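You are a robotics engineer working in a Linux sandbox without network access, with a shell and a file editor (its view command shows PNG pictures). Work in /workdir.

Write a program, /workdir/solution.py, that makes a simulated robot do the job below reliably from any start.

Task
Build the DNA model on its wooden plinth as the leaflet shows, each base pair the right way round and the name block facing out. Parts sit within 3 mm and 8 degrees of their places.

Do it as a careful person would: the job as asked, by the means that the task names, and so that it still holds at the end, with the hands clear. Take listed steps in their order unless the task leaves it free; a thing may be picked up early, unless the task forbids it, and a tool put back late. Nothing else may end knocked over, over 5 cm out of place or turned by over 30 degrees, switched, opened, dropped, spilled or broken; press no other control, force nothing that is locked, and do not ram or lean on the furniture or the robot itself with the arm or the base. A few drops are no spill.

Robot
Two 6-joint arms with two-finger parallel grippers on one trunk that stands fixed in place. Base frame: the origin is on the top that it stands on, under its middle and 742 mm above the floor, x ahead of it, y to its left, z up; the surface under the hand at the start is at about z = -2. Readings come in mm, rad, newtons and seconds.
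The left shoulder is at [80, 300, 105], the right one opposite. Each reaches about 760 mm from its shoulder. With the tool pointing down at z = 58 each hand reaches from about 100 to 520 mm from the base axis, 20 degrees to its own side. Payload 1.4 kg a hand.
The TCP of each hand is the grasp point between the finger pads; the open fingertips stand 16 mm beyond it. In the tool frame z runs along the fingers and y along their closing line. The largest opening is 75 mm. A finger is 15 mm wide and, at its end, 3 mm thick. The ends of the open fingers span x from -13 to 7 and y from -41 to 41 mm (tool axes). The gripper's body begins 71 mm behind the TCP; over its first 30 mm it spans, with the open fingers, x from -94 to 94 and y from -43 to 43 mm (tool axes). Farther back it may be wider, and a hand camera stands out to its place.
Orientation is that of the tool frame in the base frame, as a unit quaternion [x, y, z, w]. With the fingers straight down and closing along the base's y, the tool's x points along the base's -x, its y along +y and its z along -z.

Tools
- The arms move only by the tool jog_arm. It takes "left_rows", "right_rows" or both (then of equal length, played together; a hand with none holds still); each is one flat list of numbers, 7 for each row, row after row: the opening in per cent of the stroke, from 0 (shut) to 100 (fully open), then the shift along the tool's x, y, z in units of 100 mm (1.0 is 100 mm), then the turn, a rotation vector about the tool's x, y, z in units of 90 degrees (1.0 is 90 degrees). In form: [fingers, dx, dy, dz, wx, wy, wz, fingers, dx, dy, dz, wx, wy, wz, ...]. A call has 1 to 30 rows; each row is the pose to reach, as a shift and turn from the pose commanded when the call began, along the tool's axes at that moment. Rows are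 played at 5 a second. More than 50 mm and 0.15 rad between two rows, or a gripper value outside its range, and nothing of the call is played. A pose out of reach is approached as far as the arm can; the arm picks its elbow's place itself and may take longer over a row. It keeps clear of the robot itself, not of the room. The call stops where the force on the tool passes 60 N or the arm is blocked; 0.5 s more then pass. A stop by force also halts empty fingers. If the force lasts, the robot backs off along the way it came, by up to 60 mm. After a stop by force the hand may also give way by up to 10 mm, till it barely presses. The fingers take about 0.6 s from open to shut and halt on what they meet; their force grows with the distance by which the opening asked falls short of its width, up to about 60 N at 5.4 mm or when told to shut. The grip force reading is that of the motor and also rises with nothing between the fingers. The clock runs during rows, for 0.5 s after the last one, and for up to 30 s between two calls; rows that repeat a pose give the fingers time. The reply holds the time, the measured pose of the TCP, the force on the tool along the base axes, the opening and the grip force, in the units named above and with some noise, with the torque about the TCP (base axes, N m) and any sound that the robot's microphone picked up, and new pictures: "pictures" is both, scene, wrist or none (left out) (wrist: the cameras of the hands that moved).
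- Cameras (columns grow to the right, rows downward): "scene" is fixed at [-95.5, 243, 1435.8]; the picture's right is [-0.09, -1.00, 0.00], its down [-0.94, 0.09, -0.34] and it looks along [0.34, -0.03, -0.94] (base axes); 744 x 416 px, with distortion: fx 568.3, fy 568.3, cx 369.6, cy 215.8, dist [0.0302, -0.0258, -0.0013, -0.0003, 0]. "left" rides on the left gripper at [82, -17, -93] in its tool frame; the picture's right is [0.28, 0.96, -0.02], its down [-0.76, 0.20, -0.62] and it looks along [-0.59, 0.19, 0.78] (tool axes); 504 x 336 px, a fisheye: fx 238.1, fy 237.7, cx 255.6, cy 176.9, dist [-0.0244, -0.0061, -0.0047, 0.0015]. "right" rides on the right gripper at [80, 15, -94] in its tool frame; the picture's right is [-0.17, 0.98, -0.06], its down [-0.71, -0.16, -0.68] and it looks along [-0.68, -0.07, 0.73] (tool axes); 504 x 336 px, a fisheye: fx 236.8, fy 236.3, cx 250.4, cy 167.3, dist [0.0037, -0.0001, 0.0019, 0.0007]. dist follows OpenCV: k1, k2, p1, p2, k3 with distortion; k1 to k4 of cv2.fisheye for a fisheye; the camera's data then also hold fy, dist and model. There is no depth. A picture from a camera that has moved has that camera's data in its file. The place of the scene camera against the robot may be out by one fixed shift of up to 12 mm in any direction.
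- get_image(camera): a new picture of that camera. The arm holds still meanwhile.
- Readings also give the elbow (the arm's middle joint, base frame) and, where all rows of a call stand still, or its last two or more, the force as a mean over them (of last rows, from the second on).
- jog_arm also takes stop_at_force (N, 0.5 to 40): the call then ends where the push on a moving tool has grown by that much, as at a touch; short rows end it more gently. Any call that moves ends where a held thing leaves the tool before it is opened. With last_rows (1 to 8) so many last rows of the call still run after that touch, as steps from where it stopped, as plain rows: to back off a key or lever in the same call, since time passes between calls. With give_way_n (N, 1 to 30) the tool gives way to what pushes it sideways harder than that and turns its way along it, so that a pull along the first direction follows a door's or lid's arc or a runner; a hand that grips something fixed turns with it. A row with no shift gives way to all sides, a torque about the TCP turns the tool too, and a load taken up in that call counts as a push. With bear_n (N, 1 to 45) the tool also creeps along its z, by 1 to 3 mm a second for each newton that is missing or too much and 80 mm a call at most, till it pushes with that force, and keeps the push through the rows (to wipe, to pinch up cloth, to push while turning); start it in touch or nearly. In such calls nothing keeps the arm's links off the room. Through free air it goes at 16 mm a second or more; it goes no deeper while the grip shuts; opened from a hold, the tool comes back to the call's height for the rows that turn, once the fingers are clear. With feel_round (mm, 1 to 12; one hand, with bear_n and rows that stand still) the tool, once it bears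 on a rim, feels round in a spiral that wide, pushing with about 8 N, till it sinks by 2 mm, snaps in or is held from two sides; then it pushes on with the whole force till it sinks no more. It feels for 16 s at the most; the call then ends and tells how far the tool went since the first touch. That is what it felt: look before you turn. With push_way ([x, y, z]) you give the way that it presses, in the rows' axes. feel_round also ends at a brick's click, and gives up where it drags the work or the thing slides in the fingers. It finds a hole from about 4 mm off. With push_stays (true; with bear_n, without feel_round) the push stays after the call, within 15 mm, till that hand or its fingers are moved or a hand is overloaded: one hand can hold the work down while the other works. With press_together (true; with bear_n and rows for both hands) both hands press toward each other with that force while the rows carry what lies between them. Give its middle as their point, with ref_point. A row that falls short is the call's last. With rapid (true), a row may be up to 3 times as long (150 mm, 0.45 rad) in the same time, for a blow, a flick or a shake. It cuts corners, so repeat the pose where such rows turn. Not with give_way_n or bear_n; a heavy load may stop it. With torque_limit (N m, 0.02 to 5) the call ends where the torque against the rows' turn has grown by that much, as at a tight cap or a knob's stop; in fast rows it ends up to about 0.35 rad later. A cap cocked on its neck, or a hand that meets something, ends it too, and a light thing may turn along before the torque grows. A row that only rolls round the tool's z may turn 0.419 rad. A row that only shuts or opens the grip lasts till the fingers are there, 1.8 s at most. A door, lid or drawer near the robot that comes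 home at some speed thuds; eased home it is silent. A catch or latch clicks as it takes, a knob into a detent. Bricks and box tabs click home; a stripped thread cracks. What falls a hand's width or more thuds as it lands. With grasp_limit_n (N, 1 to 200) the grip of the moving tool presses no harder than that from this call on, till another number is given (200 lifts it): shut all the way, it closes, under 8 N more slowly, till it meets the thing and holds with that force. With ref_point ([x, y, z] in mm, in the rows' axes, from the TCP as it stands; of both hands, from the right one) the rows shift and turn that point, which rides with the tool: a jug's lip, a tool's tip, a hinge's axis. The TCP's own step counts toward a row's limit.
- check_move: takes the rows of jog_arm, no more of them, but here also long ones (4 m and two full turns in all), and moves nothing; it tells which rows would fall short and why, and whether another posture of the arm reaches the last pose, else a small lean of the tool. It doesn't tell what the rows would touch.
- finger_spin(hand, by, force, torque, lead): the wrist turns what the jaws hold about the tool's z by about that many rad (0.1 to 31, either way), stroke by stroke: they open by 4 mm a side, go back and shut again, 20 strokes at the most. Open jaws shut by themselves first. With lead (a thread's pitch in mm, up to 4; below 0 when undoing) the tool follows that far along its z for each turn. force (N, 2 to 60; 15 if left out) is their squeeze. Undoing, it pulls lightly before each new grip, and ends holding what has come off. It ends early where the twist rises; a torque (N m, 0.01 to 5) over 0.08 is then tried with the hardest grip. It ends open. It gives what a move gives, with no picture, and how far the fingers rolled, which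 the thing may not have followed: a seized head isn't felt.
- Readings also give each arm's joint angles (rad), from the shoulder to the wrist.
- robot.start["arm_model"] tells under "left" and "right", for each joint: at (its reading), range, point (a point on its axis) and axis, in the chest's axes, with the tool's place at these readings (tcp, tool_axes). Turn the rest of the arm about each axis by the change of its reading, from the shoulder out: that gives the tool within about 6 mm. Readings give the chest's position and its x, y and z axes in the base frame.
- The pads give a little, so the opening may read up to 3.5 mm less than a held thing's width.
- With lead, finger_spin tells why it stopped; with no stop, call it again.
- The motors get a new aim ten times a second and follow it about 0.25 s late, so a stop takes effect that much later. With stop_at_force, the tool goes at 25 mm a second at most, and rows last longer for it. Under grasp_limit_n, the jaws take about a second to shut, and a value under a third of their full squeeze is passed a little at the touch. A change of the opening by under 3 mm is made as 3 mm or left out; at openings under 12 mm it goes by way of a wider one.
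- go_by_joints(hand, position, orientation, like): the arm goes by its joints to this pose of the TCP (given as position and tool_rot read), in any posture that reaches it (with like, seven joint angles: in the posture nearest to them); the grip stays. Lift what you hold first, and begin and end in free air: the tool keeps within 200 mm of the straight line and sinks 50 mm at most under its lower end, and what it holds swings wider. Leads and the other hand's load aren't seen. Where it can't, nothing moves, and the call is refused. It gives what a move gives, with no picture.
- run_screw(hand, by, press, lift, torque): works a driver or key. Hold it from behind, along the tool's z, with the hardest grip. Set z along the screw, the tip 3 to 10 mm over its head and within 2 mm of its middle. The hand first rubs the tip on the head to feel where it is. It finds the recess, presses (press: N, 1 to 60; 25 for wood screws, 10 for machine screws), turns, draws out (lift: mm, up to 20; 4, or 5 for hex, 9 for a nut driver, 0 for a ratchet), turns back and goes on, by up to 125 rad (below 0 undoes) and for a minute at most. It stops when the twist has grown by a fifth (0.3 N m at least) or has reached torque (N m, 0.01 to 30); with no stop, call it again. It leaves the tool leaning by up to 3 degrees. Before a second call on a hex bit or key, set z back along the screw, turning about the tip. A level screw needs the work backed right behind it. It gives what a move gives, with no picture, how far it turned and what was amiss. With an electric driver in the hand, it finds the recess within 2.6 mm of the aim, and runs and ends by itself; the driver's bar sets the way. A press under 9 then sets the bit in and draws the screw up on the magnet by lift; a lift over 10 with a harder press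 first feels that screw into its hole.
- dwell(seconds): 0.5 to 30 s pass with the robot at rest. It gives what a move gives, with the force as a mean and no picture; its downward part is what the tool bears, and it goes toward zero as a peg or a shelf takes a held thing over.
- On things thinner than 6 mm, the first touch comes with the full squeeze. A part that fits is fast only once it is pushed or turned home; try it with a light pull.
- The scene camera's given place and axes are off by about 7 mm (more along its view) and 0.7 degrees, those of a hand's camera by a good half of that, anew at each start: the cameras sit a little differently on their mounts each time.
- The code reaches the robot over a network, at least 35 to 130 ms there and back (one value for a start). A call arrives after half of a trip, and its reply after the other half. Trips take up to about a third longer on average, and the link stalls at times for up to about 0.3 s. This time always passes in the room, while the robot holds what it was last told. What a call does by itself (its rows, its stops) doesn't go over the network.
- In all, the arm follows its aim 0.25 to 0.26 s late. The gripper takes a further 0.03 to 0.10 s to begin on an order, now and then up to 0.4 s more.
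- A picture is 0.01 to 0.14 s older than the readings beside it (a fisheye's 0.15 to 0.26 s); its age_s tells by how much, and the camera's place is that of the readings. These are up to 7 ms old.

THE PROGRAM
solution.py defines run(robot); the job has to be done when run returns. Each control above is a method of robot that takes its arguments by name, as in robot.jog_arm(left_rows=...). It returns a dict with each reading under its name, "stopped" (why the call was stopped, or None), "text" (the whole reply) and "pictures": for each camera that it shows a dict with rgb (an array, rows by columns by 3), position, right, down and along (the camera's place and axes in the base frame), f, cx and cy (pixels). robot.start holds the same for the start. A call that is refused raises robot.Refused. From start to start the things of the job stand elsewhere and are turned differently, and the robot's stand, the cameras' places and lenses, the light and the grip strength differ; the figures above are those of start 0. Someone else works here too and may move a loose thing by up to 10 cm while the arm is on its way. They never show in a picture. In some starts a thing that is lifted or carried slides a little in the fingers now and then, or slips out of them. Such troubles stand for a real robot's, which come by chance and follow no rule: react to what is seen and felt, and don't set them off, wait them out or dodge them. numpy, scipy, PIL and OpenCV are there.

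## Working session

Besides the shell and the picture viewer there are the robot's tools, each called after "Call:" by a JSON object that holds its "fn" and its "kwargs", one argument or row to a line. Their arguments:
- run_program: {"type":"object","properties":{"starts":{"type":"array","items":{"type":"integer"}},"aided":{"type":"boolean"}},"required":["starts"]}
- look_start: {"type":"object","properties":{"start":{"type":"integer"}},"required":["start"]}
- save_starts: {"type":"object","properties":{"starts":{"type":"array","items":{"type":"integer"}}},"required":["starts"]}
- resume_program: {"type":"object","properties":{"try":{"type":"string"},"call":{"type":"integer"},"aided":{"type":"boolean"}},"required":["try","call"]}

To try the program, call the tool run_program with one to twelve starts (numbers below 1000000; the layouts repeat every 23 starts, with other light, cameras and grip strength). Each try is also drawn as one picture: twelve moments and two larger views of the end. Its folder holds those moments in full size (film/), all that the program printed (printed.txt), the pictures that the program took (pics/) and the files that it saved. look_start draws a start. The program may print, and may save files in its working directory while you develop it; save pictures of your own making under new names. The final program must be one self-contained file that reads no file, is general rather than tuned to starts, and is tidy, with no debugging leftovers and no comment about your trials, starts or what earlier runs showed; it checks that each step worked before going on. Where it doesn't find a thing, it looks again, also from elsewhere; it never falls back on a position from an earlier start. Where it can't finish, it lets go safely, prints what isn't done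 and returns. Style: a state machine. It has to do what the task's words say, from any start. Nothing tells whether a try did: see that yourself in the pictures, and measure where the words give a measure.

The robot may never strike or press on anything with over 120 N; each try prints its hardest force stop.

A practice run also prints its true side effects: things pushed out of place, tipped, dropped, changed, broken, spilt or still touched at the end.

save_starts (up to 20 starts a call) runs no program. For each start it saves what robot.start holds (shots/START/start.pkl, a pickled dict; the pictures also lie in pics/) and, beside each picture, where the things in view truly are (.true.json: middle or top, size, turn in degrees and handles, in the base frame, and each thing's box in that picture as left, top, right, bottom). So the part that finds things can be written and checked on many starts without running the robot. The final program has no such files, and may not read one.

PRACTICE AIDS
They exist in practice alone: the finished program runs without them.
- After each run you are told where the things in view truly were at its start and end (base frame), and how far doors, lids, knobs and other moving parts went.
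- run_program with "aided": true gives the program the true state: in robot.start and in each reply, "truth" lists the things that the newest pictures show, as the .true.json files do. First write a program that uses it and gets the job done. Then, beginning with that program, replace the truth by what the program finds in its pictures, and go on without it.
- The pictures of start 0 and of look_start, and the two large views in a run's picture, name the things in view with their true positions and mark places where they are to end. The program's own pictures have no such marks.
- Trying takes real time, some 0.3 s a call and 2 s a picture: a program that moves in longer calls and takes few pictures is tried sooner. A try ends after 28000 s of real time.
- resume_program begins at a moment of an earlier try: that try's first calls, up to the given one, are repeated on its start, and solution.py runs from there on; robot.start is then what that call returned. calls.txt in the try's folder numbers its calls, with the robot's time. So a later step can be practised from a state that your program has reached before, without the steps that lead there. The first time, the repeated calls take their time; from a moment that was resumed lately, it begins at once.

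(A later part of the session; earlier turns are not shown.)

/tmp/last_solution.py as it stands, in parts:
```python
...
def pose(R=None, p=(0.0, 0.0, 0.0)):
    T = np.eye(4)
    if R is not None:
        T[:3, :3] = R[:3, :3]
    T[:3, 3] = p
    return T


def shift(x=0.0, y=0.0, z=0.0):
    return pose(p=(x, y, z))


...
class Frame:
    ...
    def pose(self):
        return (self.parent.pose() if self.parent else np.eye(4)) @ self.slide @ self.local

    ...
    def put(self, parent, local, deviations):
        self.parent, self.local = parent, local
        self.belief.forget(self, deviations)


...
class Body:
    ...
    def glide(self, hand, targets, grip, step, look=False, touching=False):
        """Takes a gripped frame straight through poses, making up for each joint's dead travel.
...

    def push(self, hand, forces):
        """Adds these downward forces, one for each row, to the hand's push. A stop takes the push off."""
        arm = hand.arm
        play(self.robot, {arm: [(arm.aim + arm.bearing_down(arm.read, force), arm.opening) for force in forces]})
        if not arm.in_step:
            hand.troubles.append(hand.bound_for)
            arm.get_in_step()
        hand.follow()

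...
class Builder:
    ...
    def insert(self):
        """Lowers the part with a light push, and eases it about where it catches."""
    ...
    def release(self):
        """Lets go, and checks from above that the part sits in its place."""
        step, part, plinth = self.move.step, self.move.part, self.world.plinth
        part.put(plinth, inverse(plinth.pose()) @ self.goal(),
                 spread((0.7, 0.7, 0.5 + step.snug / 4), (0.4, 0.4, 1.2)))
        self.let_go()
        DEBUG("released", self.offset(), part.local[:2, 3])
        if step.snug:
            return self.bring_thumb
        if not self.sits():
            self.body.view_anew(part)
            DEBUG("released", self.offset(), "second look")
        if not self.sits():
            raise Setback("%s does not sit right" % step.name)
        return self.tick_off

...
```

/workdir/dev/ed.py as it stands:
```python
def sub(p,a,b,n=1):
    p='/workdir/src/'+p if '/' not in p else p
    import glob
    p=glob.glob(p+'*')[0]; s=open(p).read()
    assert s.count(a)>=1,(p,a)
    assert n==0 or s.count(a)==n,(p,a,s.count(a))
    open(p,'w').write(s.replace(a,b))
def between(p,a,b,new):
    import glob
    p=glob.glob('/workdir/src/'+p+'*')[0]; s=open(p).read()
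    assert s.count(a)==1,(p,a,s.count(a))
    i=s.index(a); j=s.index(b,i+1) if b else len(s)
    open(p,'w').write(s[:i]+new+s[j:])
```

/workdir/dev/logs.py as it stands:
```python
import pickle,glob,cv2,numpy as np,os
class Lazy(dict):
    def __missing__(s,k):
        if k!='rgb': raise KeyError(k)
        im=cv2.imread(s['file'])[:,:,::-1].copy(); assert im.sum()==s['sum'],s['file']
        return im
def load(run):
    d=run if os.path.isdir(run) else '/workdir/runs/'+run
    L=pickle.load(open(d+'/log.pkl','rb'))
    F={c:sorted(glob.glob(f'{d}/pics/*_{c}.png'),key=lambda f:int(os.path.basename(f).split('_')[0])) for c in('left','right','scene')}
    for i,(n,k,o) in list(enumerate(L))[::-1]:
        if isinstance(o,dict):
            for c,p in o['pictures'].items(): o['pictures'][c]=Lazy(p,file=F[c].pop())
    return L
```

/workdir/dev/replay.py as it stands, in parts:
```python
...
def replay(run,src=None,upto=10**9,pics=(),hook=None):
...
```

```bash
cd /workdir; cat dev/replay.py dev/rec.py dev/mk.sh
```

```text
# replay.py RUN [solution file] [-p call call ...]: feeds a try's replies to the program again
import os
os.environ['OMP_NUM_THREADS']=os.environ['OPENBLAS_NUM_THREADS']='1'
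import sys
sys.path.insert(0,'/workdir/dev')
from logs import load
import numpy as np,cv2
class End(BaseException): pass
class Replay:
    class Refused(Exception): pass
    def __init__(s,L,upto=10**9): s.L=L; s.i=0; s.start=L[0][2]; s.upto=upto; s.last=s.start; s.log=[0]; s.warned=False
    def __getattr__(s,n):
        def f(**k):
            if n=='check_move' and (s.i+1>=len(s.L) or s.L[s.i+1][0]!=n): return {'text':''}
            s.i+=1
            if s.i>=len(s.L) or s.i>s.upto: raise End
            n0,k0,o=s.L[s.i]; s.log.append(0)
            if n0!=n or set(k)-{'like'}!=set(k0)-{'like'}: print('DIVERGED at',s.i,n,list(k),n0,list(k0)); raise End
            if isinstance(o,str): raise s.Refused(o)
            s.last=o if 'clock' in o else s.last; return o
        return f
def replay(run,src=None,upto=10**9,pics=(),hook=None):
    d=run if os.path.isdir(run) else '/workdir/runs/'+run
    src=src or d+'/solution.py'
    if not os.path.exists(src): src='/workdir/solution.py'
    G={'__name__':'sol'}; exec(compile(open(src).read(),src,'exec'),G)
    R=G['REC']=Replay(load(d),upto); G['LOOKS']=looks={}
    init=G['Look'].__init__
    def spy(self,*a,**k):
        init(self,*a,**k); G['W']=self.world
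        if R.i in pics: looks.setdefault(R.i,[]).append(self)
        if hook: hook(G,R,self)
    G['Look'].__init__=spy
    try: G.get('_run',G['run'])(R)
    except End: pass
    return G
if __name__=='__main__':
    a=sys.argv[1:]; pics=[]
    if '-p' in a: pics=list(map(int,a[a.index('-p')+1:])); a=a[:a.index('-p')]
    if pics and not os.environ.get('V'): sys.stdout=open('/dev/null','w')
    G=replay(a[0],a[1] if a[1:] else None,max(pics) if pics else 10**9,pics)
    if pics:
        s=open('/workdir/dev/lib.py').read(); exec(s[s.index('def draw'):],G)
        G['sheet']([G['draw'](l,float(os.environ.get('SC',1.5))) for k in pics for l in G['LOOKS'].get(k,[])],int(os.environ.get('COLS',2)))


import pickle, traceback, time
np.set_printoptions(precision=2,suppress=True,linewidth=200)
VERBOSE=False
def DEBUG(*a):
    f=lambda x: f'{x[:3]} {x[3:]/DEG}' if isinstance(x,np.ndarray) and x.shape==(6,) else f'{x:.2f}' if isinstance(x,float) else x
    x=''
    if a[0] in('approach','align','insert','released'):
        m=BUILDER.move; lk=BUILDER.body.looks[-1]; q=lambda p:(lambda f:f'{f.quality:.2f}/{f.count}' if f else '-')(lk.fits.get(p) or lk.misfits.get(p))+'!'*(p not in lk.fits)
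        x=f'F {m.hand.arm.force} q {q(m.part)} {q(m.step.under.part if m.step and m.step.under else BUILDER.world.plinth)}'
    print(f'  [{len(REC.log)-1}]',*map(f,a),x)
def _wrap(cls,name,before):
    old=getattr(cls,name)
    def new(self,*a,**k): before(self,*a,**k); return old(self,*a,**k)
    setattr(cls,name,new)
def _b(s): global BUILDER; BUILDER=s
_wrap(Builder,'run',_b)
def _a(s):
    m=s.move; G=m.grip
    print(f'[{len(REC.log)-1}] t={REC.last["clock"]:.0f} MOVE',m.hand.arm.side,m.part.kind.name,m.part.pose()[:3,3].round(),'->',m.step.name if m.step else 'RESCUE tilt %.0f'%(tilt_of(m.part.pose())/DEG) if m.spot is None else m.spot[:2,3].round(),f'w {m.width:.1f} lean {np.arcsin(G[2,0])/DEG:.0f}')
_wrap(Builder,'approach',_a)
_wrap(World,'lose',lambda s,p:DEBUG('LOSE',p.kind.name,p.pose()[:3,3].round(),p.sightings))
_wrap(World,'add',lambda s,k,T,*a,**kw:len(REC.log)>8 and DEBUG('ADD',k.name,T[:3,3].round(),tilt_of(T)/DEG))
_wrap(Builder,'search',lambda s:DEBUG('SEARCH',[k.name for k in s.missing()]))
class Rec:
    def __init__(s,robot):
        s.r=robot; s.log=[]; s.start=robot.start; s.Refused=robot.Refused; s.add('start',{},robot.start); s.last=robot.start
    def add(s,n,k,o):
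        if isinstance(o,dict): o={**o,'pictures':{c:{a:b for a,b in p.items() if a!='rgb'}|{'sum':int(np.asarray(p['rgb']).sum())} for c,p in (o.get('pictures') or {}).items()}}
        s.log.append((n,k,o))
    def __getattr__(s,n):
        def f(**k):
            try: o=getattr(s.r,n)(**k)
            except s.Refused as e:
                s.add(n,k,str(e)); print('REFUSED',n,e); raise
            s.add(n,k,o)
            if 'clock' in o: s.last=o
            if o.get('stopped'): print('STOPPED',len(s.log)-1,o['stopped'])
            for l in o.get('text','').split('\n'):
                if not l.startswith(('clock','left_','right_','chest','left joints','right joints')) and '.png' not in l and l.strip() and not l.startswith(('stop','every row')): print('  TEXT',len(s.log)-1,l[:200])
            return o
        return f
_run=run
def run(robot):
    global REC
    import sys
    REC=R=Rec(robot); so=sys.stdout; sys.stdout=f=open('trace.txt','w')
    try: _run(R)
    except Exception: print(traceback.format_exc())
    finally: pickle.dump(R.log,open('log.pkl','wb')); sys.stdout=so; f.close()
    L=open('trace.txt').read().split('\n'); print(sum('MOVE' in l for l in L),'moves',sum('Setback' in l for l in L),'setbacks;',L[-2][:70])
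cd /workdir; cat src/*.py dev/rec.py $@ > solution.py; python -c "import ast;ast.parse(open('solution.py').read())"; cp solution.py /tmp/last_solution.py
```

```bash
cd /workdir && sed -n 1,302p src/l_plan.py
```

```text
# ---------------------------------------------------------------------------
# Choosing the part, the hand and the grip
# ---------------------------------------------------------------------------

LEANS = np.arange(-45, 46, 5) * DEG
JAW_PLAY, MOST_ROLL = 13.0, 1.93
PICK_HOVER, SEAT_HOVER = 34.0, 18.0
BLOCKED = 1000.0


def grips_of(kind, size):
    """The jaws' poses on a part, for each of its turns and each lean about the closing line."""
    turns = about(2, np.array(list(kind.grips))[:, None] * DEG)
    grips = poses(turns @ DOWN[:3, :3] @ about(1, LEANS), np.zeros(3)) @ shift(z=-12)
    lowest = apply(grips, FINGERS[1].corners[:8])[..., 2].min(-1)
    grips[..., 2, 3] += kind.tip_height * size - lowest
    return grips


def sized(T, size):
    return pose(T, T[:3, 3] * size)


def seat_of(world, step):
    """Where a step's part has to go on the model as it truly stands, eased toward its ideal place."""
    place = world.plinth.pose() @ sized(step.place, world.size)
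    if step.under is None:
        return place
    seat = step.under.part.pose() @ sized(inverse(step.under.place) @ step.place, world.size)
    play = spread((0.6, 0.6, 0), (0, 0, 1))
    return seat @ from_twist((0.5 * to_twist(inverse(seat) @ place)).clip(-play, play))


class Move:
    """A hand takes a part with a grip, to a step's seat or else to a spot on the table.

    twin_turn: the turn after which the part looks the same and is to be put down.
    squared: the grip once the pads have shut.
    way: the direction that the hand comes from and leaves in.
    """

    def __init__(self, hand, part, grip, width, twin_turn=0.0, step=None, spot=None):
        self.hand, self.part, self.grip, self.width = hand, part, grip, width
        self.twin_turn, self.step, self.spot = twin_turn, step, spot
        self.squared, self.way, self.attempts = grip, UP, 0


def penalty(*lacks):
    """Nothing where nothing is lacking; else BLOCKED, and more the more is lacking."""
    lack = sum(np.clip(each, 0, None) for each in lacks)
    return (lack > 0) * BLOCKED + 5 * lack


def crowding(room, postures, width):
    """What the lack of room costs for each column of postures, with the jaws open for that width."""
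    def least(gaps):
        return gaps.reshape(postures.shape[:2]).min(0)

    beads = arm_beads(room.hand, postures.reshape(-1, 6), hand_beads(room.hand, width + JAW_PLAY, 7))
    # The robot guards its trunk by itself, so a grip close to it is worth asking for.
    to_trunk = least(room.clearance(beads, 18, room.trunk))
    beads[..., 3] += 5 * (beads[..., 3] > 0)
    gap = least(room.clearance(beads, 7, room.things))
    return (7 - gap) / 3 + (18 - to_trunk) / 6 + penalty(1.5 - gap, -12 - to_trunk, 1 - least(room.headroom(beads)))


def least_tipped(hand, part, size, grips, width):
    """For each grip, the pose over the table in which the hand can let go of the part most nearly upright."""
    leans = np.mgrid[-1.4:1.41:0.08, -1.4:1.41:0.08, 0:1].reshape(3, -1).T
    # Ways that may point up, in the jaws' axes and then in the part's.
    ups = np.vstack([grips[:, 2, :3], Rotation.from_rotvec(leans[np.linalg.norm(leans, axis=1) < 1.4]).apply(-UP)])
    gripper, beads = hand_beads(hand, width + JAW_PLAY, 7), part.shape.beads(10) * size
    lowest = (ups @ gripper[:, :3].T - gripper[:, 3] - 6 * (gripper[:, 3] > 0)).min(1)
    ups = ups @ grips[:, :3, :3].transpose(0, 2, 1)
    foot = (ups @ beads[:, :3].T - beads[:, 3]).min(2)
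    fall = (foot - lowest - (ups * grips[:, None, :3, 3]).sum(2)).clip(0)
    tilt = np.arccos(ups[..., 2].clip(-1, 1))
    best = np.arange(len(grips)), (tilt + (fall / 8) ** 2).argmin(1)
    turns = Rotation.from_rotvec(unit(np.cross(ups[best], UP)) * tilt[best][:, None])
    return poses(turns.as_matrix(), np.outer((fall - foot)[best], UP))


class Pinch:
    """Seeks a grip across one axis of a part's handle: from any side and, if need be, askew.

    A sample is a row of numbers from -1 to 1: the place on the handle (3), the skew (3), the turn
    about the closing line, which way round the jaws are, and how steeply the hand comes.
    """

    PAD = np.mgrid[-5:6:2, 0:1, 1:16:2].reshape(3, -1).T

    def __init__(self, world, hand, part, handle, axis):
        self.hand, self.part, self.size, self.axis = hand, part, world.size, axis
        self.middle, self.half = handle.mean(0) * world.size, np.ptp(handle, axis=0) * world.size / 2
        self.width, self.across = 2 * self.half[axis], np.arange(3) != axis
        self.room, self.room_for_part = (Room(world, hand, ignore, other_at_rest=True) for ignore in (None, part))

    def unfold(self, samples):
        """The samples' grips, the same as the pads will square them, and the ways that the hand comes from."""
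        points = self.middle + samples[:, :3] * (self.half + 2) * self.across
        skew = Rotation.from_rotvec(samples[:, 3:6] * np.abs(samples[:, 3:6]) * (0.45, 0, 0.3)).as_matrix()
        R = (np.roll(np.eye(3), self.axis - 1, axis=0) @ about(1, 3.5 * samples[:, 6])
             @ about(2, np.pi * (samples[:, 7] > 0)))
        grips, squared = (poses(turns, points) @ shift(z=-14) for turns in (R @ skew, R))
        return grips, squared, unit(UP * (1 + samples[:, 8:]) - (self.part.pose() @ grips)[:, :3, 2])

    def weigh(self, samples):
        """Best is a firm, square grip near the part's middle, with which it can be stood upright."""
        hand, shape, T = self.hand, self.part.shape, self.part.pose()
        grips, squared, ways = self.unfold(samples)
        places = poses(T[:3, :3], T[:3, 3] + np.multiply.outer((0, 7, 16, PICK_HOVER), ways))
        postures, slack = hand.posture_for(places @ grips)
        pads = np.array([apply(grips, self.PAD + (0, side * self.width / 2, 0)) for side in FINGERS])
        met = (np.abs(pads - self.middle) < self.half)[..., self.across].all(3).mean(2).min(0)
        costs = penalty(100 * (0.06 - slack.min(0)), 100 * (np.abs(postures[..., 5]).max(0) - MOST_ROLL),
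                        50 * (0.12 - met), 50 * ((T @ grips)[:, 2, 2] + 0.2))
        some = np.argsort(costs, kind="stable")[:100]
        costs += (0.8 / (met + 0.01) + 15 * ((grips - squared)[:, :3, :3] ** 2).sum((1, 2))
                  + np.abs(pads[..., 0].mean((0, 2))) / 25 + 2 * (1 + (T @ grips)[:, 2, 2])
                  + 0.2 * postures[0, :, 5] ** 2 + 5 * hand.bad_luck(T @ grips))
        tilt = tilt_of(least_tipped(hand, self.part, self.size, squared[some], self.width))
        toppling = (10 if self.part.kind is BLOCK else 4) * tilt + 20 * (tilt - 1.2).clip(0, 0.5)
        shut = apply(squared[some], hand_beads(hand, self.width + 2, 4)[:, :3]) / self.size
        fouling = 0.5 - shape.distance(shut.reshape(-1, 3)).reshape(len(some), -1).min(1)
        lying, *lifted = (self.room_for_part.clearance(carried(each, shape.beads(8) * self.size), 0)
                          for each in places[:, some])
        return samples[some], (costs[some] + toppling + penalty(fouling, *lying - lifted)
                              + 2 * crowding(self.room, postures[:, some], self.width))

    def find(self, chance):
        """The cost and the move of the best grip found."""
        samples, costs = self.weigh(chance.uniform(-1, 1, (3000, 9)))
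        for stir in (0.3, 0.3, 0.2, 0.1):
            best = samples[np.argsort(costs)[:8]]
            near = np.tile(best, (50, 1)) + chance.normal(0, stir, (400, 9)) * (1, 1, 1, 1, 1, 1, 0.2, 0, 1)
            samples, costs = self.weigh(np.vstack([best, near.clip(-1, 1)]))
        grip, squared, way = (each[costs.argmin()] for each in self.unfold(samples))
        move = Move(self.hand, self.part, grip, self.width)
        move.squared, move.way = squared, way
        DEBUG("pinch", self.hand.arm.side, self.width, costs.min(), np.arccos(-np.r_[grip[2, 2], (self.part.pose() @ grip)[2, 2]]) / DEG, to_twist(inverse(squared) @ grip)[3:] / DEG) if VERBOSE else 0
        return costs.min(), move


class Planner:
    """Weighs the ways to get on with a step. Costs are arrays over a part's grips."""

    RELAY_COST = 5.0

    def __init__(self, world):
        self.world, self.chance = world, np.random.default_rng(0)

    def costs(self, hand, kind, place, rise, hover, **room):
        """What it costs to have the open jaws on a part at a place, from rise up to hover above it."""
        size, room = self.world.size, Room(self.world, hand, other_at_rest=True, **room)
        places = np.array([shift(z=z) @ place for z in (2.0, rise, hover)])[:, None, None]
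        postures, leans = hand.reach(places, grips_of(kind, size))
        costs = (leans[1] / (2 * DEG)) ** 2 + (leans[2] / (15 * DEG)) ** 2
        costs += (LEANS / DEG / (20 if kind is BLOCK else 35)) ** 2
        costs += 0.2 * postures[1, ..., 5] ** 2 + 2 * (1.1 - postures[1, ..., 2]).clip(0)
        costs += 5 * hand.bad_luck(places[1] @ grips_of(kind, size))
        costs[(leans[:2].max(0) > 14.5 * DEG) | (np.abs(postures[..., 5]).max(0) > MOST_ROLL)] = np.inf
        for row, width in enumerate(kind.grips.values()):
            able = np.flatnonzero(costs[row] < np.inf)
            if len(able):
                costs[row, able] += crowding(room, postures[::2, row, able], width * size)
        return np.where(costs < BLOCKED, costs, np.inf)

    def pick_costs(self, hand, part, place=None, **room):
        place = part.pose() if place is None else place
        return self.costs(hand, part.kind, place, 0.0, PICK_HOVER, ignore=part, **room)

    @staticmethod
    def twins(kind):
        """By how many of its grips' turns a part may be turned without it mattering."""
        turns = np.array(list(kind.grips)) * DEG
        return np.flatnonzero(np.abs(wrap(turns, kind.fit_symmetry)) < 0.01)

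    def join(self, hand, part, pick, put, **goal):
        """The cost and the move for the best grip, given the costs at its two ends."""
        kind, twins = part.kind, self.twins(part.kind)
        costs = np.array([pick + np.roll(put, twin, axis=0) for twin in twins])
        twin, row, lean = np.unravel_index(costs.argmin(), costs.shape)
        width = list(kind.grips.values())[row] * self.world.size
        return costs.min(), Move(hand, part, grips_of(kind, self.world.size)[row, lean], width,
                                 list(kind.grips)[twins[twin]] * DEG, **goal)

    def hemmed_in(self):
        """The loose parts that no hand could take once the helix stands."""
        world = self.world
        return [part for part in world.parts
                if part.parent is world.table and part.kind.grips and not world.is_astray(part)
                and not any(self.pick_costs(hand, part, model_built=True).min() < 6 for hand in world.hands)]

    def spots(self, part, hands):
        """Free poses for a part on the table, the best for these hands first."""
        world = self.world
        places = np.mgrid[120:560:20, -700:701:20].reshape(2, -1).T
        reach = cdist(places, [hand.arm.kin.base[:2] for hand in hands])
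        fit = (world.is_table(places) & (np.abs(reach - 350) < 190).all(1)
               & (np.linalg.norm(places - world.plinth.pose()[:2, 3], axis=1) > 140))
        places, yaws = np.c_[places[fit], np.full(fit.sum(), world.floor)], np.arange(0, 360, 30) * DEG
        spots = poses(about(2, yaws), places[:, None]).reshape(-1, 4, 4)
        beads = np.vstack([part.shape.beads(14) * world.size, (0, 0, 8, 22)])
        room = Room(world, hands[0], part, other_at_rest=True)
        gap, space = room.clearance(carried(spots, beads), 25), room.clearance(string(places, places, 0, 1), 120)
        costs = np.repeat((((reach[fit] - 350) / 100) ** 2).sum(1) - space / 15, len(yaws)) - gap / 5
        costs += np.linalg.norm(spots[:, :3, 3] - part.pose()[:3, 3], axis=1) / 300
        costs += np.random.default_rng(part.relays).exponential(1.5, len(costs))
        return [spots[k] for k in np.argsort(costs) if gap[k] > 8]

    def relay(self, part, picks, seats):
        """The best move to a spot from which the part can be taken on; picks and seats are by hand."""
        options = [(np.inf, None)]
        routes = sorted(((picks[a].min() + seats[b].min(), a, b) for a in picks for b in seats),
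                        key=lambda route: route[0])
        for least, first, second in routes:
            if least + 1 >= min(option[0] for option in options):
                break
            for count, spot in enumerate(self.spots(part, (first, second))[:120]):
                onward = self.pick_costs(second, part, spot, model_built=True)
                cost, move = self.join(first, part, picks[first], self.pick_costs(first, part, spot), spot=spot)
                options.append((cost + self.join(second, part, onward, seats[second])[0], move))
                if min(option[0] for option in options) < least + 0.5 + count / 6:
                    break
        return min(options, key=lambda option: option[0])

    def rescue(self, part):
        """The best move that gets a part out of any plight, to put it down in the open; or None."""
        pinches = [Pinch(self.world, hand, part, handle, axis) for hand in self.world.hands
                   for handle, axes in part.kind.handles for axis in map("xyz".index, axes)
                   if np.ptp(handle[:, axis]) * self.world.size < FULL_GAP - 2]
        cost, move = min((pinch.find(self.chance) for pinch in pinches), key=lambda option: option[0])
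        DEBUG("rescue cost", cost)
        return move if cost < BLOCKED else None

    def refuge(self, hand, part):
        """A pose in the open where a hand can put down the part that it holds."""
        room, fingers = Room(self.world, hand), hand_beads(hand, hand.arm.gap + JAW_PLAY, 7)
        attitude = least_tipped(hand, part, self.world.size, inverse(part.local)[None], hand.arm.gap)[0]
        for spot in self.spots(part, [hand])[:600]:
            postures, leans = hand.reach(np.array([spot, shift(z=PICK_HOVER) @ spot]) @ attitude, inverse(part.local))
            beads = arm_beads(hand, postures, fingers)
            if (leans.max() < 3 * DEG and np.abs(postures[:, 5]).max() < MOST_ROLL
                    and room.headroom(beads).min() > -4 and room.clearance(beads, 16).min() > 15):
                DEBUG("refuge", spot[:2, 3], tilt_of(attitude) / DEG, attitude[2, 3])
                return spot @ attitude
        raise Setback("there is no free spot for the %s" % part.kind.name)

    def thumb(self, step, part, force):
        """The move that presses the top of a part with a finger's outer face."""
        options = []
        ends = np.array([self.world.top_of(part, above) for above in (-6, PICK_HOVER)])
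        for hand in self.world.hands:
            arm, room, fist = hand.arm, Room(self.world, hand, part, other_at_rest=True), hand_beads(hand, 0.0, 7)
            for side, yaw in itertools.product(FINGERS, np.arange(0, 360, 10) * DEG):
                grip = turn(z=yaw) @ DOWN @ turn(x=side * 80 * DEG) @ shift(3, -5 * side, -3)
                postures, leans = hand.reach(ends, grip)
                strain = arm.bearing_down(postures[0], force)
                if leans.max() > DEG or arm.kin.slack(postures[0] + np.outer((0, 1), strain)).min() < 0.08:
                    continue
                beads = arm_beads(hand, postures, fist)
                gap = min(room.clearance(beads[:, beads[0, :, 3] > 0], 25).min(), room.headroom(beads).min(),
                          4 * room.clearance(beads, 8).min())
                if gap > 5:
                    reach = np.linalg.norm(ends[0, :2, 3] - arm.kin.base[:2])
                    cost = reach / 30 + 3 * postures[0, 5] ** 2 + 15 * np.linalg.norm(strain) - gap
                    # The robot's guard also bars an aim that lies in its own body.
                    aimed_at = carried(hand.chain(postures[:1] + strain)[0], fist)
                    cost += 30 * max(abs(postures[0, 4]) - 1.2, 0) - room.clearance(aimed_at, 30, room.trunk)[0] / 2
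                    options.append((cost + 10 * hand.bad_luck(ends[0] @ grip), Move(hand, part, grip, 0.0, 0.0, step)))
        if not options:
            raise Setback("no hand can press the %s" % part.kind.name)
        DEBUG("thumb", len(options), min(option[0] for option in options))
        return min(options, key=lambda option: option[0])[1]

    def clear_away(self, part):
        picks = {hand: self.pick_costs(hand, part) for hand in self.world.hands}
        return self.relay(part, picks, {hand: np.zeros_like(picks[hand]) for hand in picks})[1]

    def supply(self, step, parts):
        """The best move of one of the parts to the step's seat, or toward it; or None."""
        world, seat = self.world, seat_of(self.world, step)
        entry = step.entry * world.size
        seats = {hand: self.costs(hand, step.kind, seat, entry - 2, entry + SEAT_HOVER) for hand in world.hands}
        picks = {part: {hand: self.pick_costs(hand, part) for hand in world.hands} for part in parts}
        for part, hand in itertools.product(parts, world.hands):
            picks[part][hand] += np.linalg.norm((part.pose() - seat)[:2, 3]) / 300 + 2 / (1 + part.sightings)
        best = min((self.join(hand, part, picks[part][hand], seats[hand], step=step)
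                    for part in parts for hand in world.hands if part.turn_known),
                   key=lambda option: option[0], default=(np.inf, None))
        ideal = min(costs.min() for costs in seats.values())
        for part in sorted(parts, key=lambda part: min(costs.min() for costs in picks[part].values())):
            surcharge = self.RELAY_COST * (1 + 3 * part.relays)
            if ideal + min(costs.min() for costs in picks[part].values()) + surcharge + 2 < best[0]:
                cost, move = self.relay(part, picks[part], seats)
                if cost + surcharge < best[0]:
                    DEBUG("relay cost", cost, "direct", best[0], "ideal", ideal)
                    return move
        DEBUG("direct cost", best[0], "ideal", ideal)
        return best[1] if best[0] < np.inf else None
```

```bash
cd /workdir && cat > dev/cling.py <<'E'
import sys,io,pickle; sys.path.insert(0,'/workdir/dev')
import replay as rp, numpy as np
for run in sys.argv[1:]:
    out=[]; done={}
    def hook(G,R,look):
        if done: return
        done[1]=1
        def rel(s):
            m=s.move; out.append(dict(call=R.i,kind=m.part.kind.name,step=m.step.name,jaws=G['inverse'](m.part.local),size=s.world.size,side=m.hand.arm.side,gap=m.hand.arm.gap,pose=m.part.pose(),hand=m.hand.jaws.pose()))
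        G['_wrap'](G['Builder'],'release',rel)
    so=sys.stdout; sys.stdout=io.StringIO()
    rp.replay(run,hook=hook); sys.stdout=so
    pickle.dump(out,open(f'/workdir/view/cling_{run}.pkl','wb')); print(run,len(out))
E
ls runs | grep ^048 | tr '\n' ' '; (time python dev/cling.py 048_start30{0,1,2,3,4,5}) 2>&1 | grep -v '^$' & python dev/cling.py 048_start30{6,7,8,9} 048_start5016 048_start5058; wait
```

```text
048_start300 048_start301 048_start302 048_start303 048_start304 048_start305 048_start306 048_start307 048_start308 048_start309 048_start5016 048_start5058 
Still running in the background as job /tmp/bash_jobs.1000/7b60f4e66e79 (pid 20857).
```

```bash
cd /workdir && cat /tmp/bash_jobs.1000/7b60f4e66e79/stdout | tr '\n' ' '; cat > dev/cling2.py <<'E'
import sys,glob,pickle; sys.path.insert(0,'/workdir/dev')
from logs import load
import numpy as np
rows=[]
for f in sorted(glob.glob('/workdir/view/cling_*.pkl')):
    run=f.split('cling_')[1][:-4]; L=load(run)
    for r in pickle.load(open(f,'rb')):
        if 'pair' not in r['kind'] and r['kind']!='rung': continue
        a,b=L[r['call']][2],L[r['call']+1][2]
        p=r['pose'][:3,3]
        def tower(o):
            c=[t for t in o['truth'] if 'centre' in t and np.linalg.norm(np.array(t['centre'][:2])-p[:2])<22 and ('pair' in t['name'] or 'rung' in t['name'])]
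            return sorted(c,key=lambda t:t['centre'][2])
        ta,tb=tower(a),tower(b)
        if not ta or not tb: continue
        d=np.linalg.norm(np.subtract(ta[-1]['centre'],tb[-1]['centre'])[:2]); tilt=tb[-1]['tilt']-ta[-1]['tilt']
        J=r['jaws']; tip=J[:3,:3]@[0.45,0,16]+J[:3,3]
        lean=np.degrees(np.arcsin(J[0,2])); flip=np.sign(J[0,0])
        rows.append((r['kind'][:4],run[9:],r['call']+1,r['step'][-1],r['side'][0],r['size'],flip,lean,tip[0]/r['size'],tip[2]/r['size'],d,tilt,r['gap']/r['size'],np.degrees(np.arcsin(r['hand'][2,1]))))
pickle.dump(rows,open('/tmp/rows.pkl','wb'))
import cv2
im=np.full((700,1500,3),255,np.uint8)
for k,run,c,st,s,size,flip,lean,x,z,d,tilt,gap,roll in rows:
    if k=='rung': continue
    bad=d>2.5 or tilt>=2
    col=(0,0,255) if bad else (200,150,0)
    cv2.circle(im,(int(250+x*40),int(500-z*80)),4,col,-1 if flip>0 else 1)
    cv2.circle(im,(int(750+lean*5),int(500-z*80)),4,col,-1 if flip>0 else 1)
    cv2.circle(im,(int(1250+lean*5),int(350-x*50)),4,col,-1 if flip>0 else 1)
for x in (250,750,1250): cv2.line(im,(x,0),(x,700),(0,0,0))
cv2.line(im,(0,500),(1000,500),(0,0,0)); cv2.line(im,(1000,350),(1500,350),(0,0,0))
cv2.imwrite('/workdir/view/a.png',im)
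print(len(rows))
for r in rows:
    if r[10]>2.5 or r[11]>=2: print(*[f'{v:.2f}' if isinstance(v,float) else v for v in r])
E
python dev/cling2.py
```

```text
048_start300 048_start301 048_start302 048_start303 048_start304 048_start305 048_start306 048_start307 048_start308 048_start309 048_start5016 048_start5058 048_start306 20 048_start307 20 048_start308 20 048_start309 20 048_start5016 20 048_start5058 20 048_start300 20 048_start301 20 048_start302 20 048_start303 20 048_start304 20 048_start305 20 real	13m55.534s user	13m26.085s sys	0m17.442s 216
G-C  300 162 4 l 1.07 -1.00 4.81 0.55 1.10 3.00 3 21.06 0.47
A-T  300 256 7 r 1.07 -1.00 43.74 1.94 3.86 4.47 1 21.06 -0.72
G-C  300 323 9 l 1.07 -1.00 24.52 0.48 3.64 3.00 0 21.05 -0.94
G-C  301 160 5 r 0.97 1.00 -5.20 0.43 0.50 5.00 3 21.09 -0.27
G-C  302 215 5 r 0.97 1.00 -35.19 -3.12 3.63 4.12 3 20.89 -0.67
rung 303 114 4 r 0.95 1.00 -0.05 0.08 10.67 1.00 2 15.05 -0.21
G-C  303 156 5 r 0.95 -1.00 4.91 0.83 1.39 4.24 4 21.17 -0.15
A-T  303 234 7 r 0.95 1.00 -14.56 -0.88 2.64 3.16 2 21.17 -0.55
G-C  303 322 9 r 0.95 1.00 -15.12 -0.45 2.29 3.00 2 20.97 0.45
rung 304 91 3 r 0.95 -1.00 0.07 -0.07 12.65 1.41 2 14.89 -0.13
G-C  304 105 3 r 0.95 -1.00 -15.45 -3.59 2.80 5.00 5 21.02 0.05
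rung 304 146 5 r 0.95 1.00 -0.28 0.00 13.02 2.24 2 14.89 0.22
G-C  304 306 9 r 0.95 -1.00 24.58 0.41 3.81 3.00 3 20.93 0.84
rung 305 206 6 l 1.02 1.00 -0.48 0.19 11.55 2.24 2 15.13 -0.72
A-T  305 223 6 l 1.02 -1.00 0.01 -0.48 0.92 3.61 1 21.02 0.72
A-T  306 224 7 r 1.02 1.00 14.83 0.98 2.69 4.12 1 20.97 0.66
G-C  307 157 4 l 0.97 -1.00 9.31 -0.42 2.19 3.61 5 20.89 0.19
A-T  308 288 8 l 1.07 1.00 -14.43 -0.45 2.47 5.00 1 21.07 0.73
G-C  5016 114 3 r 0.96 -1.00 9.50 1.07 1.62 5.00 13 21.18 0.13
G-C  5016 167 5 r 0.96 1.00 -0.30 0.29 -0.20 4.00 2 21.17 -0.18
A-T  5016 193 6 r 0.96 -1.00 0.09 -1.13 0.56 4.12 2 21.16 0.98
A-T  5016 267 8 r 0.96 1.00 -14.27 -0.49 3.19 4.12 2 21.16 0.34
G-C  5016 313 9 r 0.96 -1.00 14.63 0.64 3.05 6.40 2 21.16 -0.61
```

View /workdir/view/a.png

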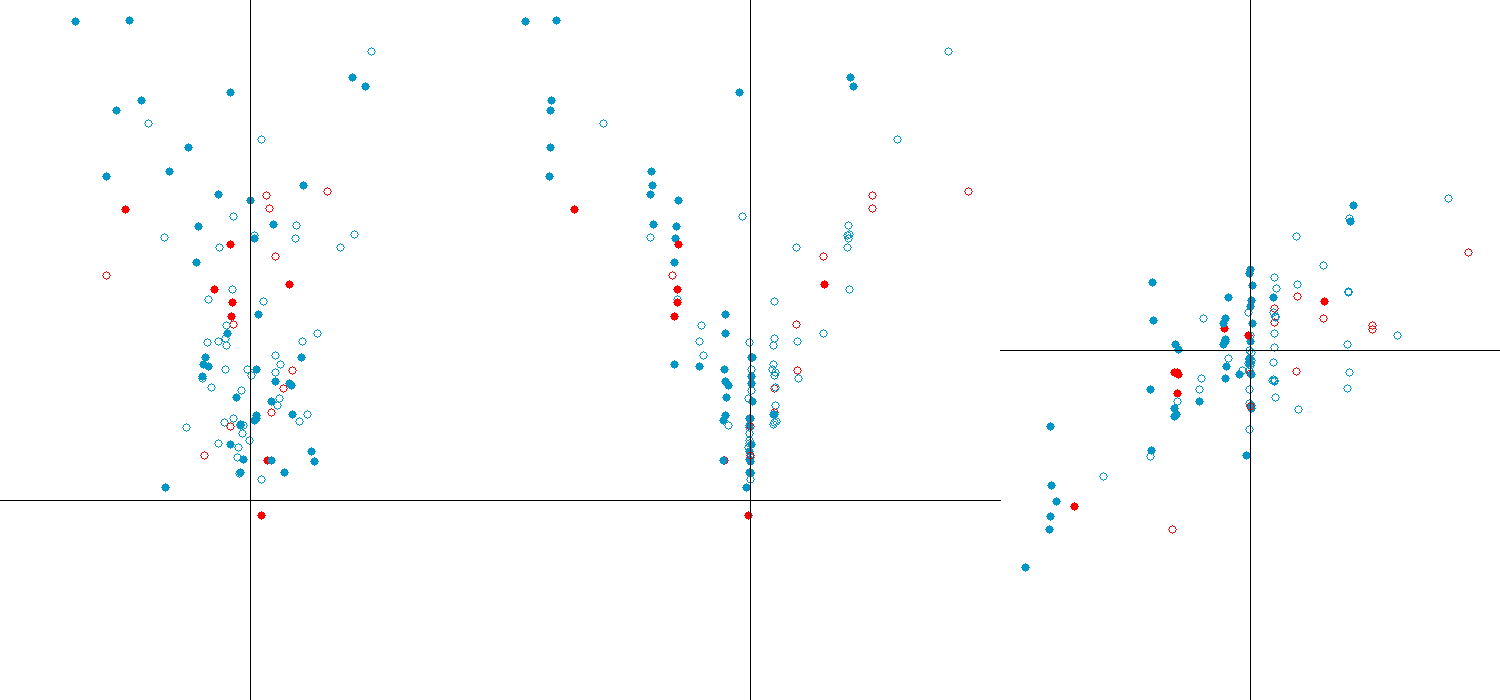

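```bash
cd /workdir && cat > /tmp/t3.py <<'E'
import sys,pickle; sys.path.insert(0,'/workdir/dev')
from logs import load
import numpy as np
rows=pickle.load(open('/tmp/rows.pkl','rb')); Ls={}; G={0:[],1:[],2:[]}
for r in rows:
    L=Ls.setdefault(r[1],None) or load('048_start'+r[1]); Ls[r[1]]=L
    s='left' if r[4]=='l' else 'right'
    a,b,c=(L[r[2]+k][2] for k in(-1,0,1))
    G[2 if r[0]=='rung' else int(r[10]>2.5 or r[11]>=2)].append((a[s+'_contact_force'][2],b[s+'_contact_force'][2],b[s+'_position'][2]-a[s+'_position'][2],np.linalg.norm(np.subtract(b[s+'_position'],a[s+'_position'])[:2])))
np.set_printoptions(precision=1,suppress=True)
for k,n in enumerate(('pair ok','pair dragged','rung')):
    print(n,len(G[k])); print(np.percentile(G[k],[5,25,50,75,95],axis=0).T)
E
python /tmp/t3.py
```

```text
pair ok 89
[[ 0.2  1.8  2.6  3.9  5. ]
 [-0.7  0.1  0.6  1.2  1.8]
 [-2.4 -1.  -0.1  0.1  0.4]
 [ 0.1  0.2  0.4  0.6  1.3]]
pair dragged 19
[[ 0.2  1.1  2.   3.   4. ]
 [ 0.7  1.1  1.6  1.9  2.4]
 [-0.4 -0.2 -0.1  0.   0.2]
 [ 0.1  0.2  0.4  0.7  1.2]]
rung 108
[[-0.2  1.6  2.8  3.8  5. ]
 [-0.4  0.3  1.   1.5  3.1]
 [-2.  -1.  -0.4  0.   0.3]
 [ 0.   0.2  0.4  0.5  1.3]]
```

```bash
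cd /workdir && cp -r src /tmp/src_v4 && python - <<'E'
import sys; sys.path.insert(0,'dev')
from ed import *
sub('m','''    def push(self, hand, forces):''','''    def ease_off(self, hand):
        """Takes the push off, so that no fingertip comes to rest on the work and drags it as the jaws open."""
        self.glide(hand, [shift(z=1.2) @ hand.jaws.pose()], np.eye(4), 2, touching=True)

    def push(self, hand, forces):''')
sub('n','''        step, part, plinth = self.move.step, self.move.part, self.world.plinth
        part.put(plinth,''','''        step, part, plinth = self.move.step, self.move.part, self.world.plinth
        if not step.snug:
            self.body.ease_off(self.move.hand)
        part.put(plinth,''')
E
sh dev/mk.sh
```

```text
(no output)
```

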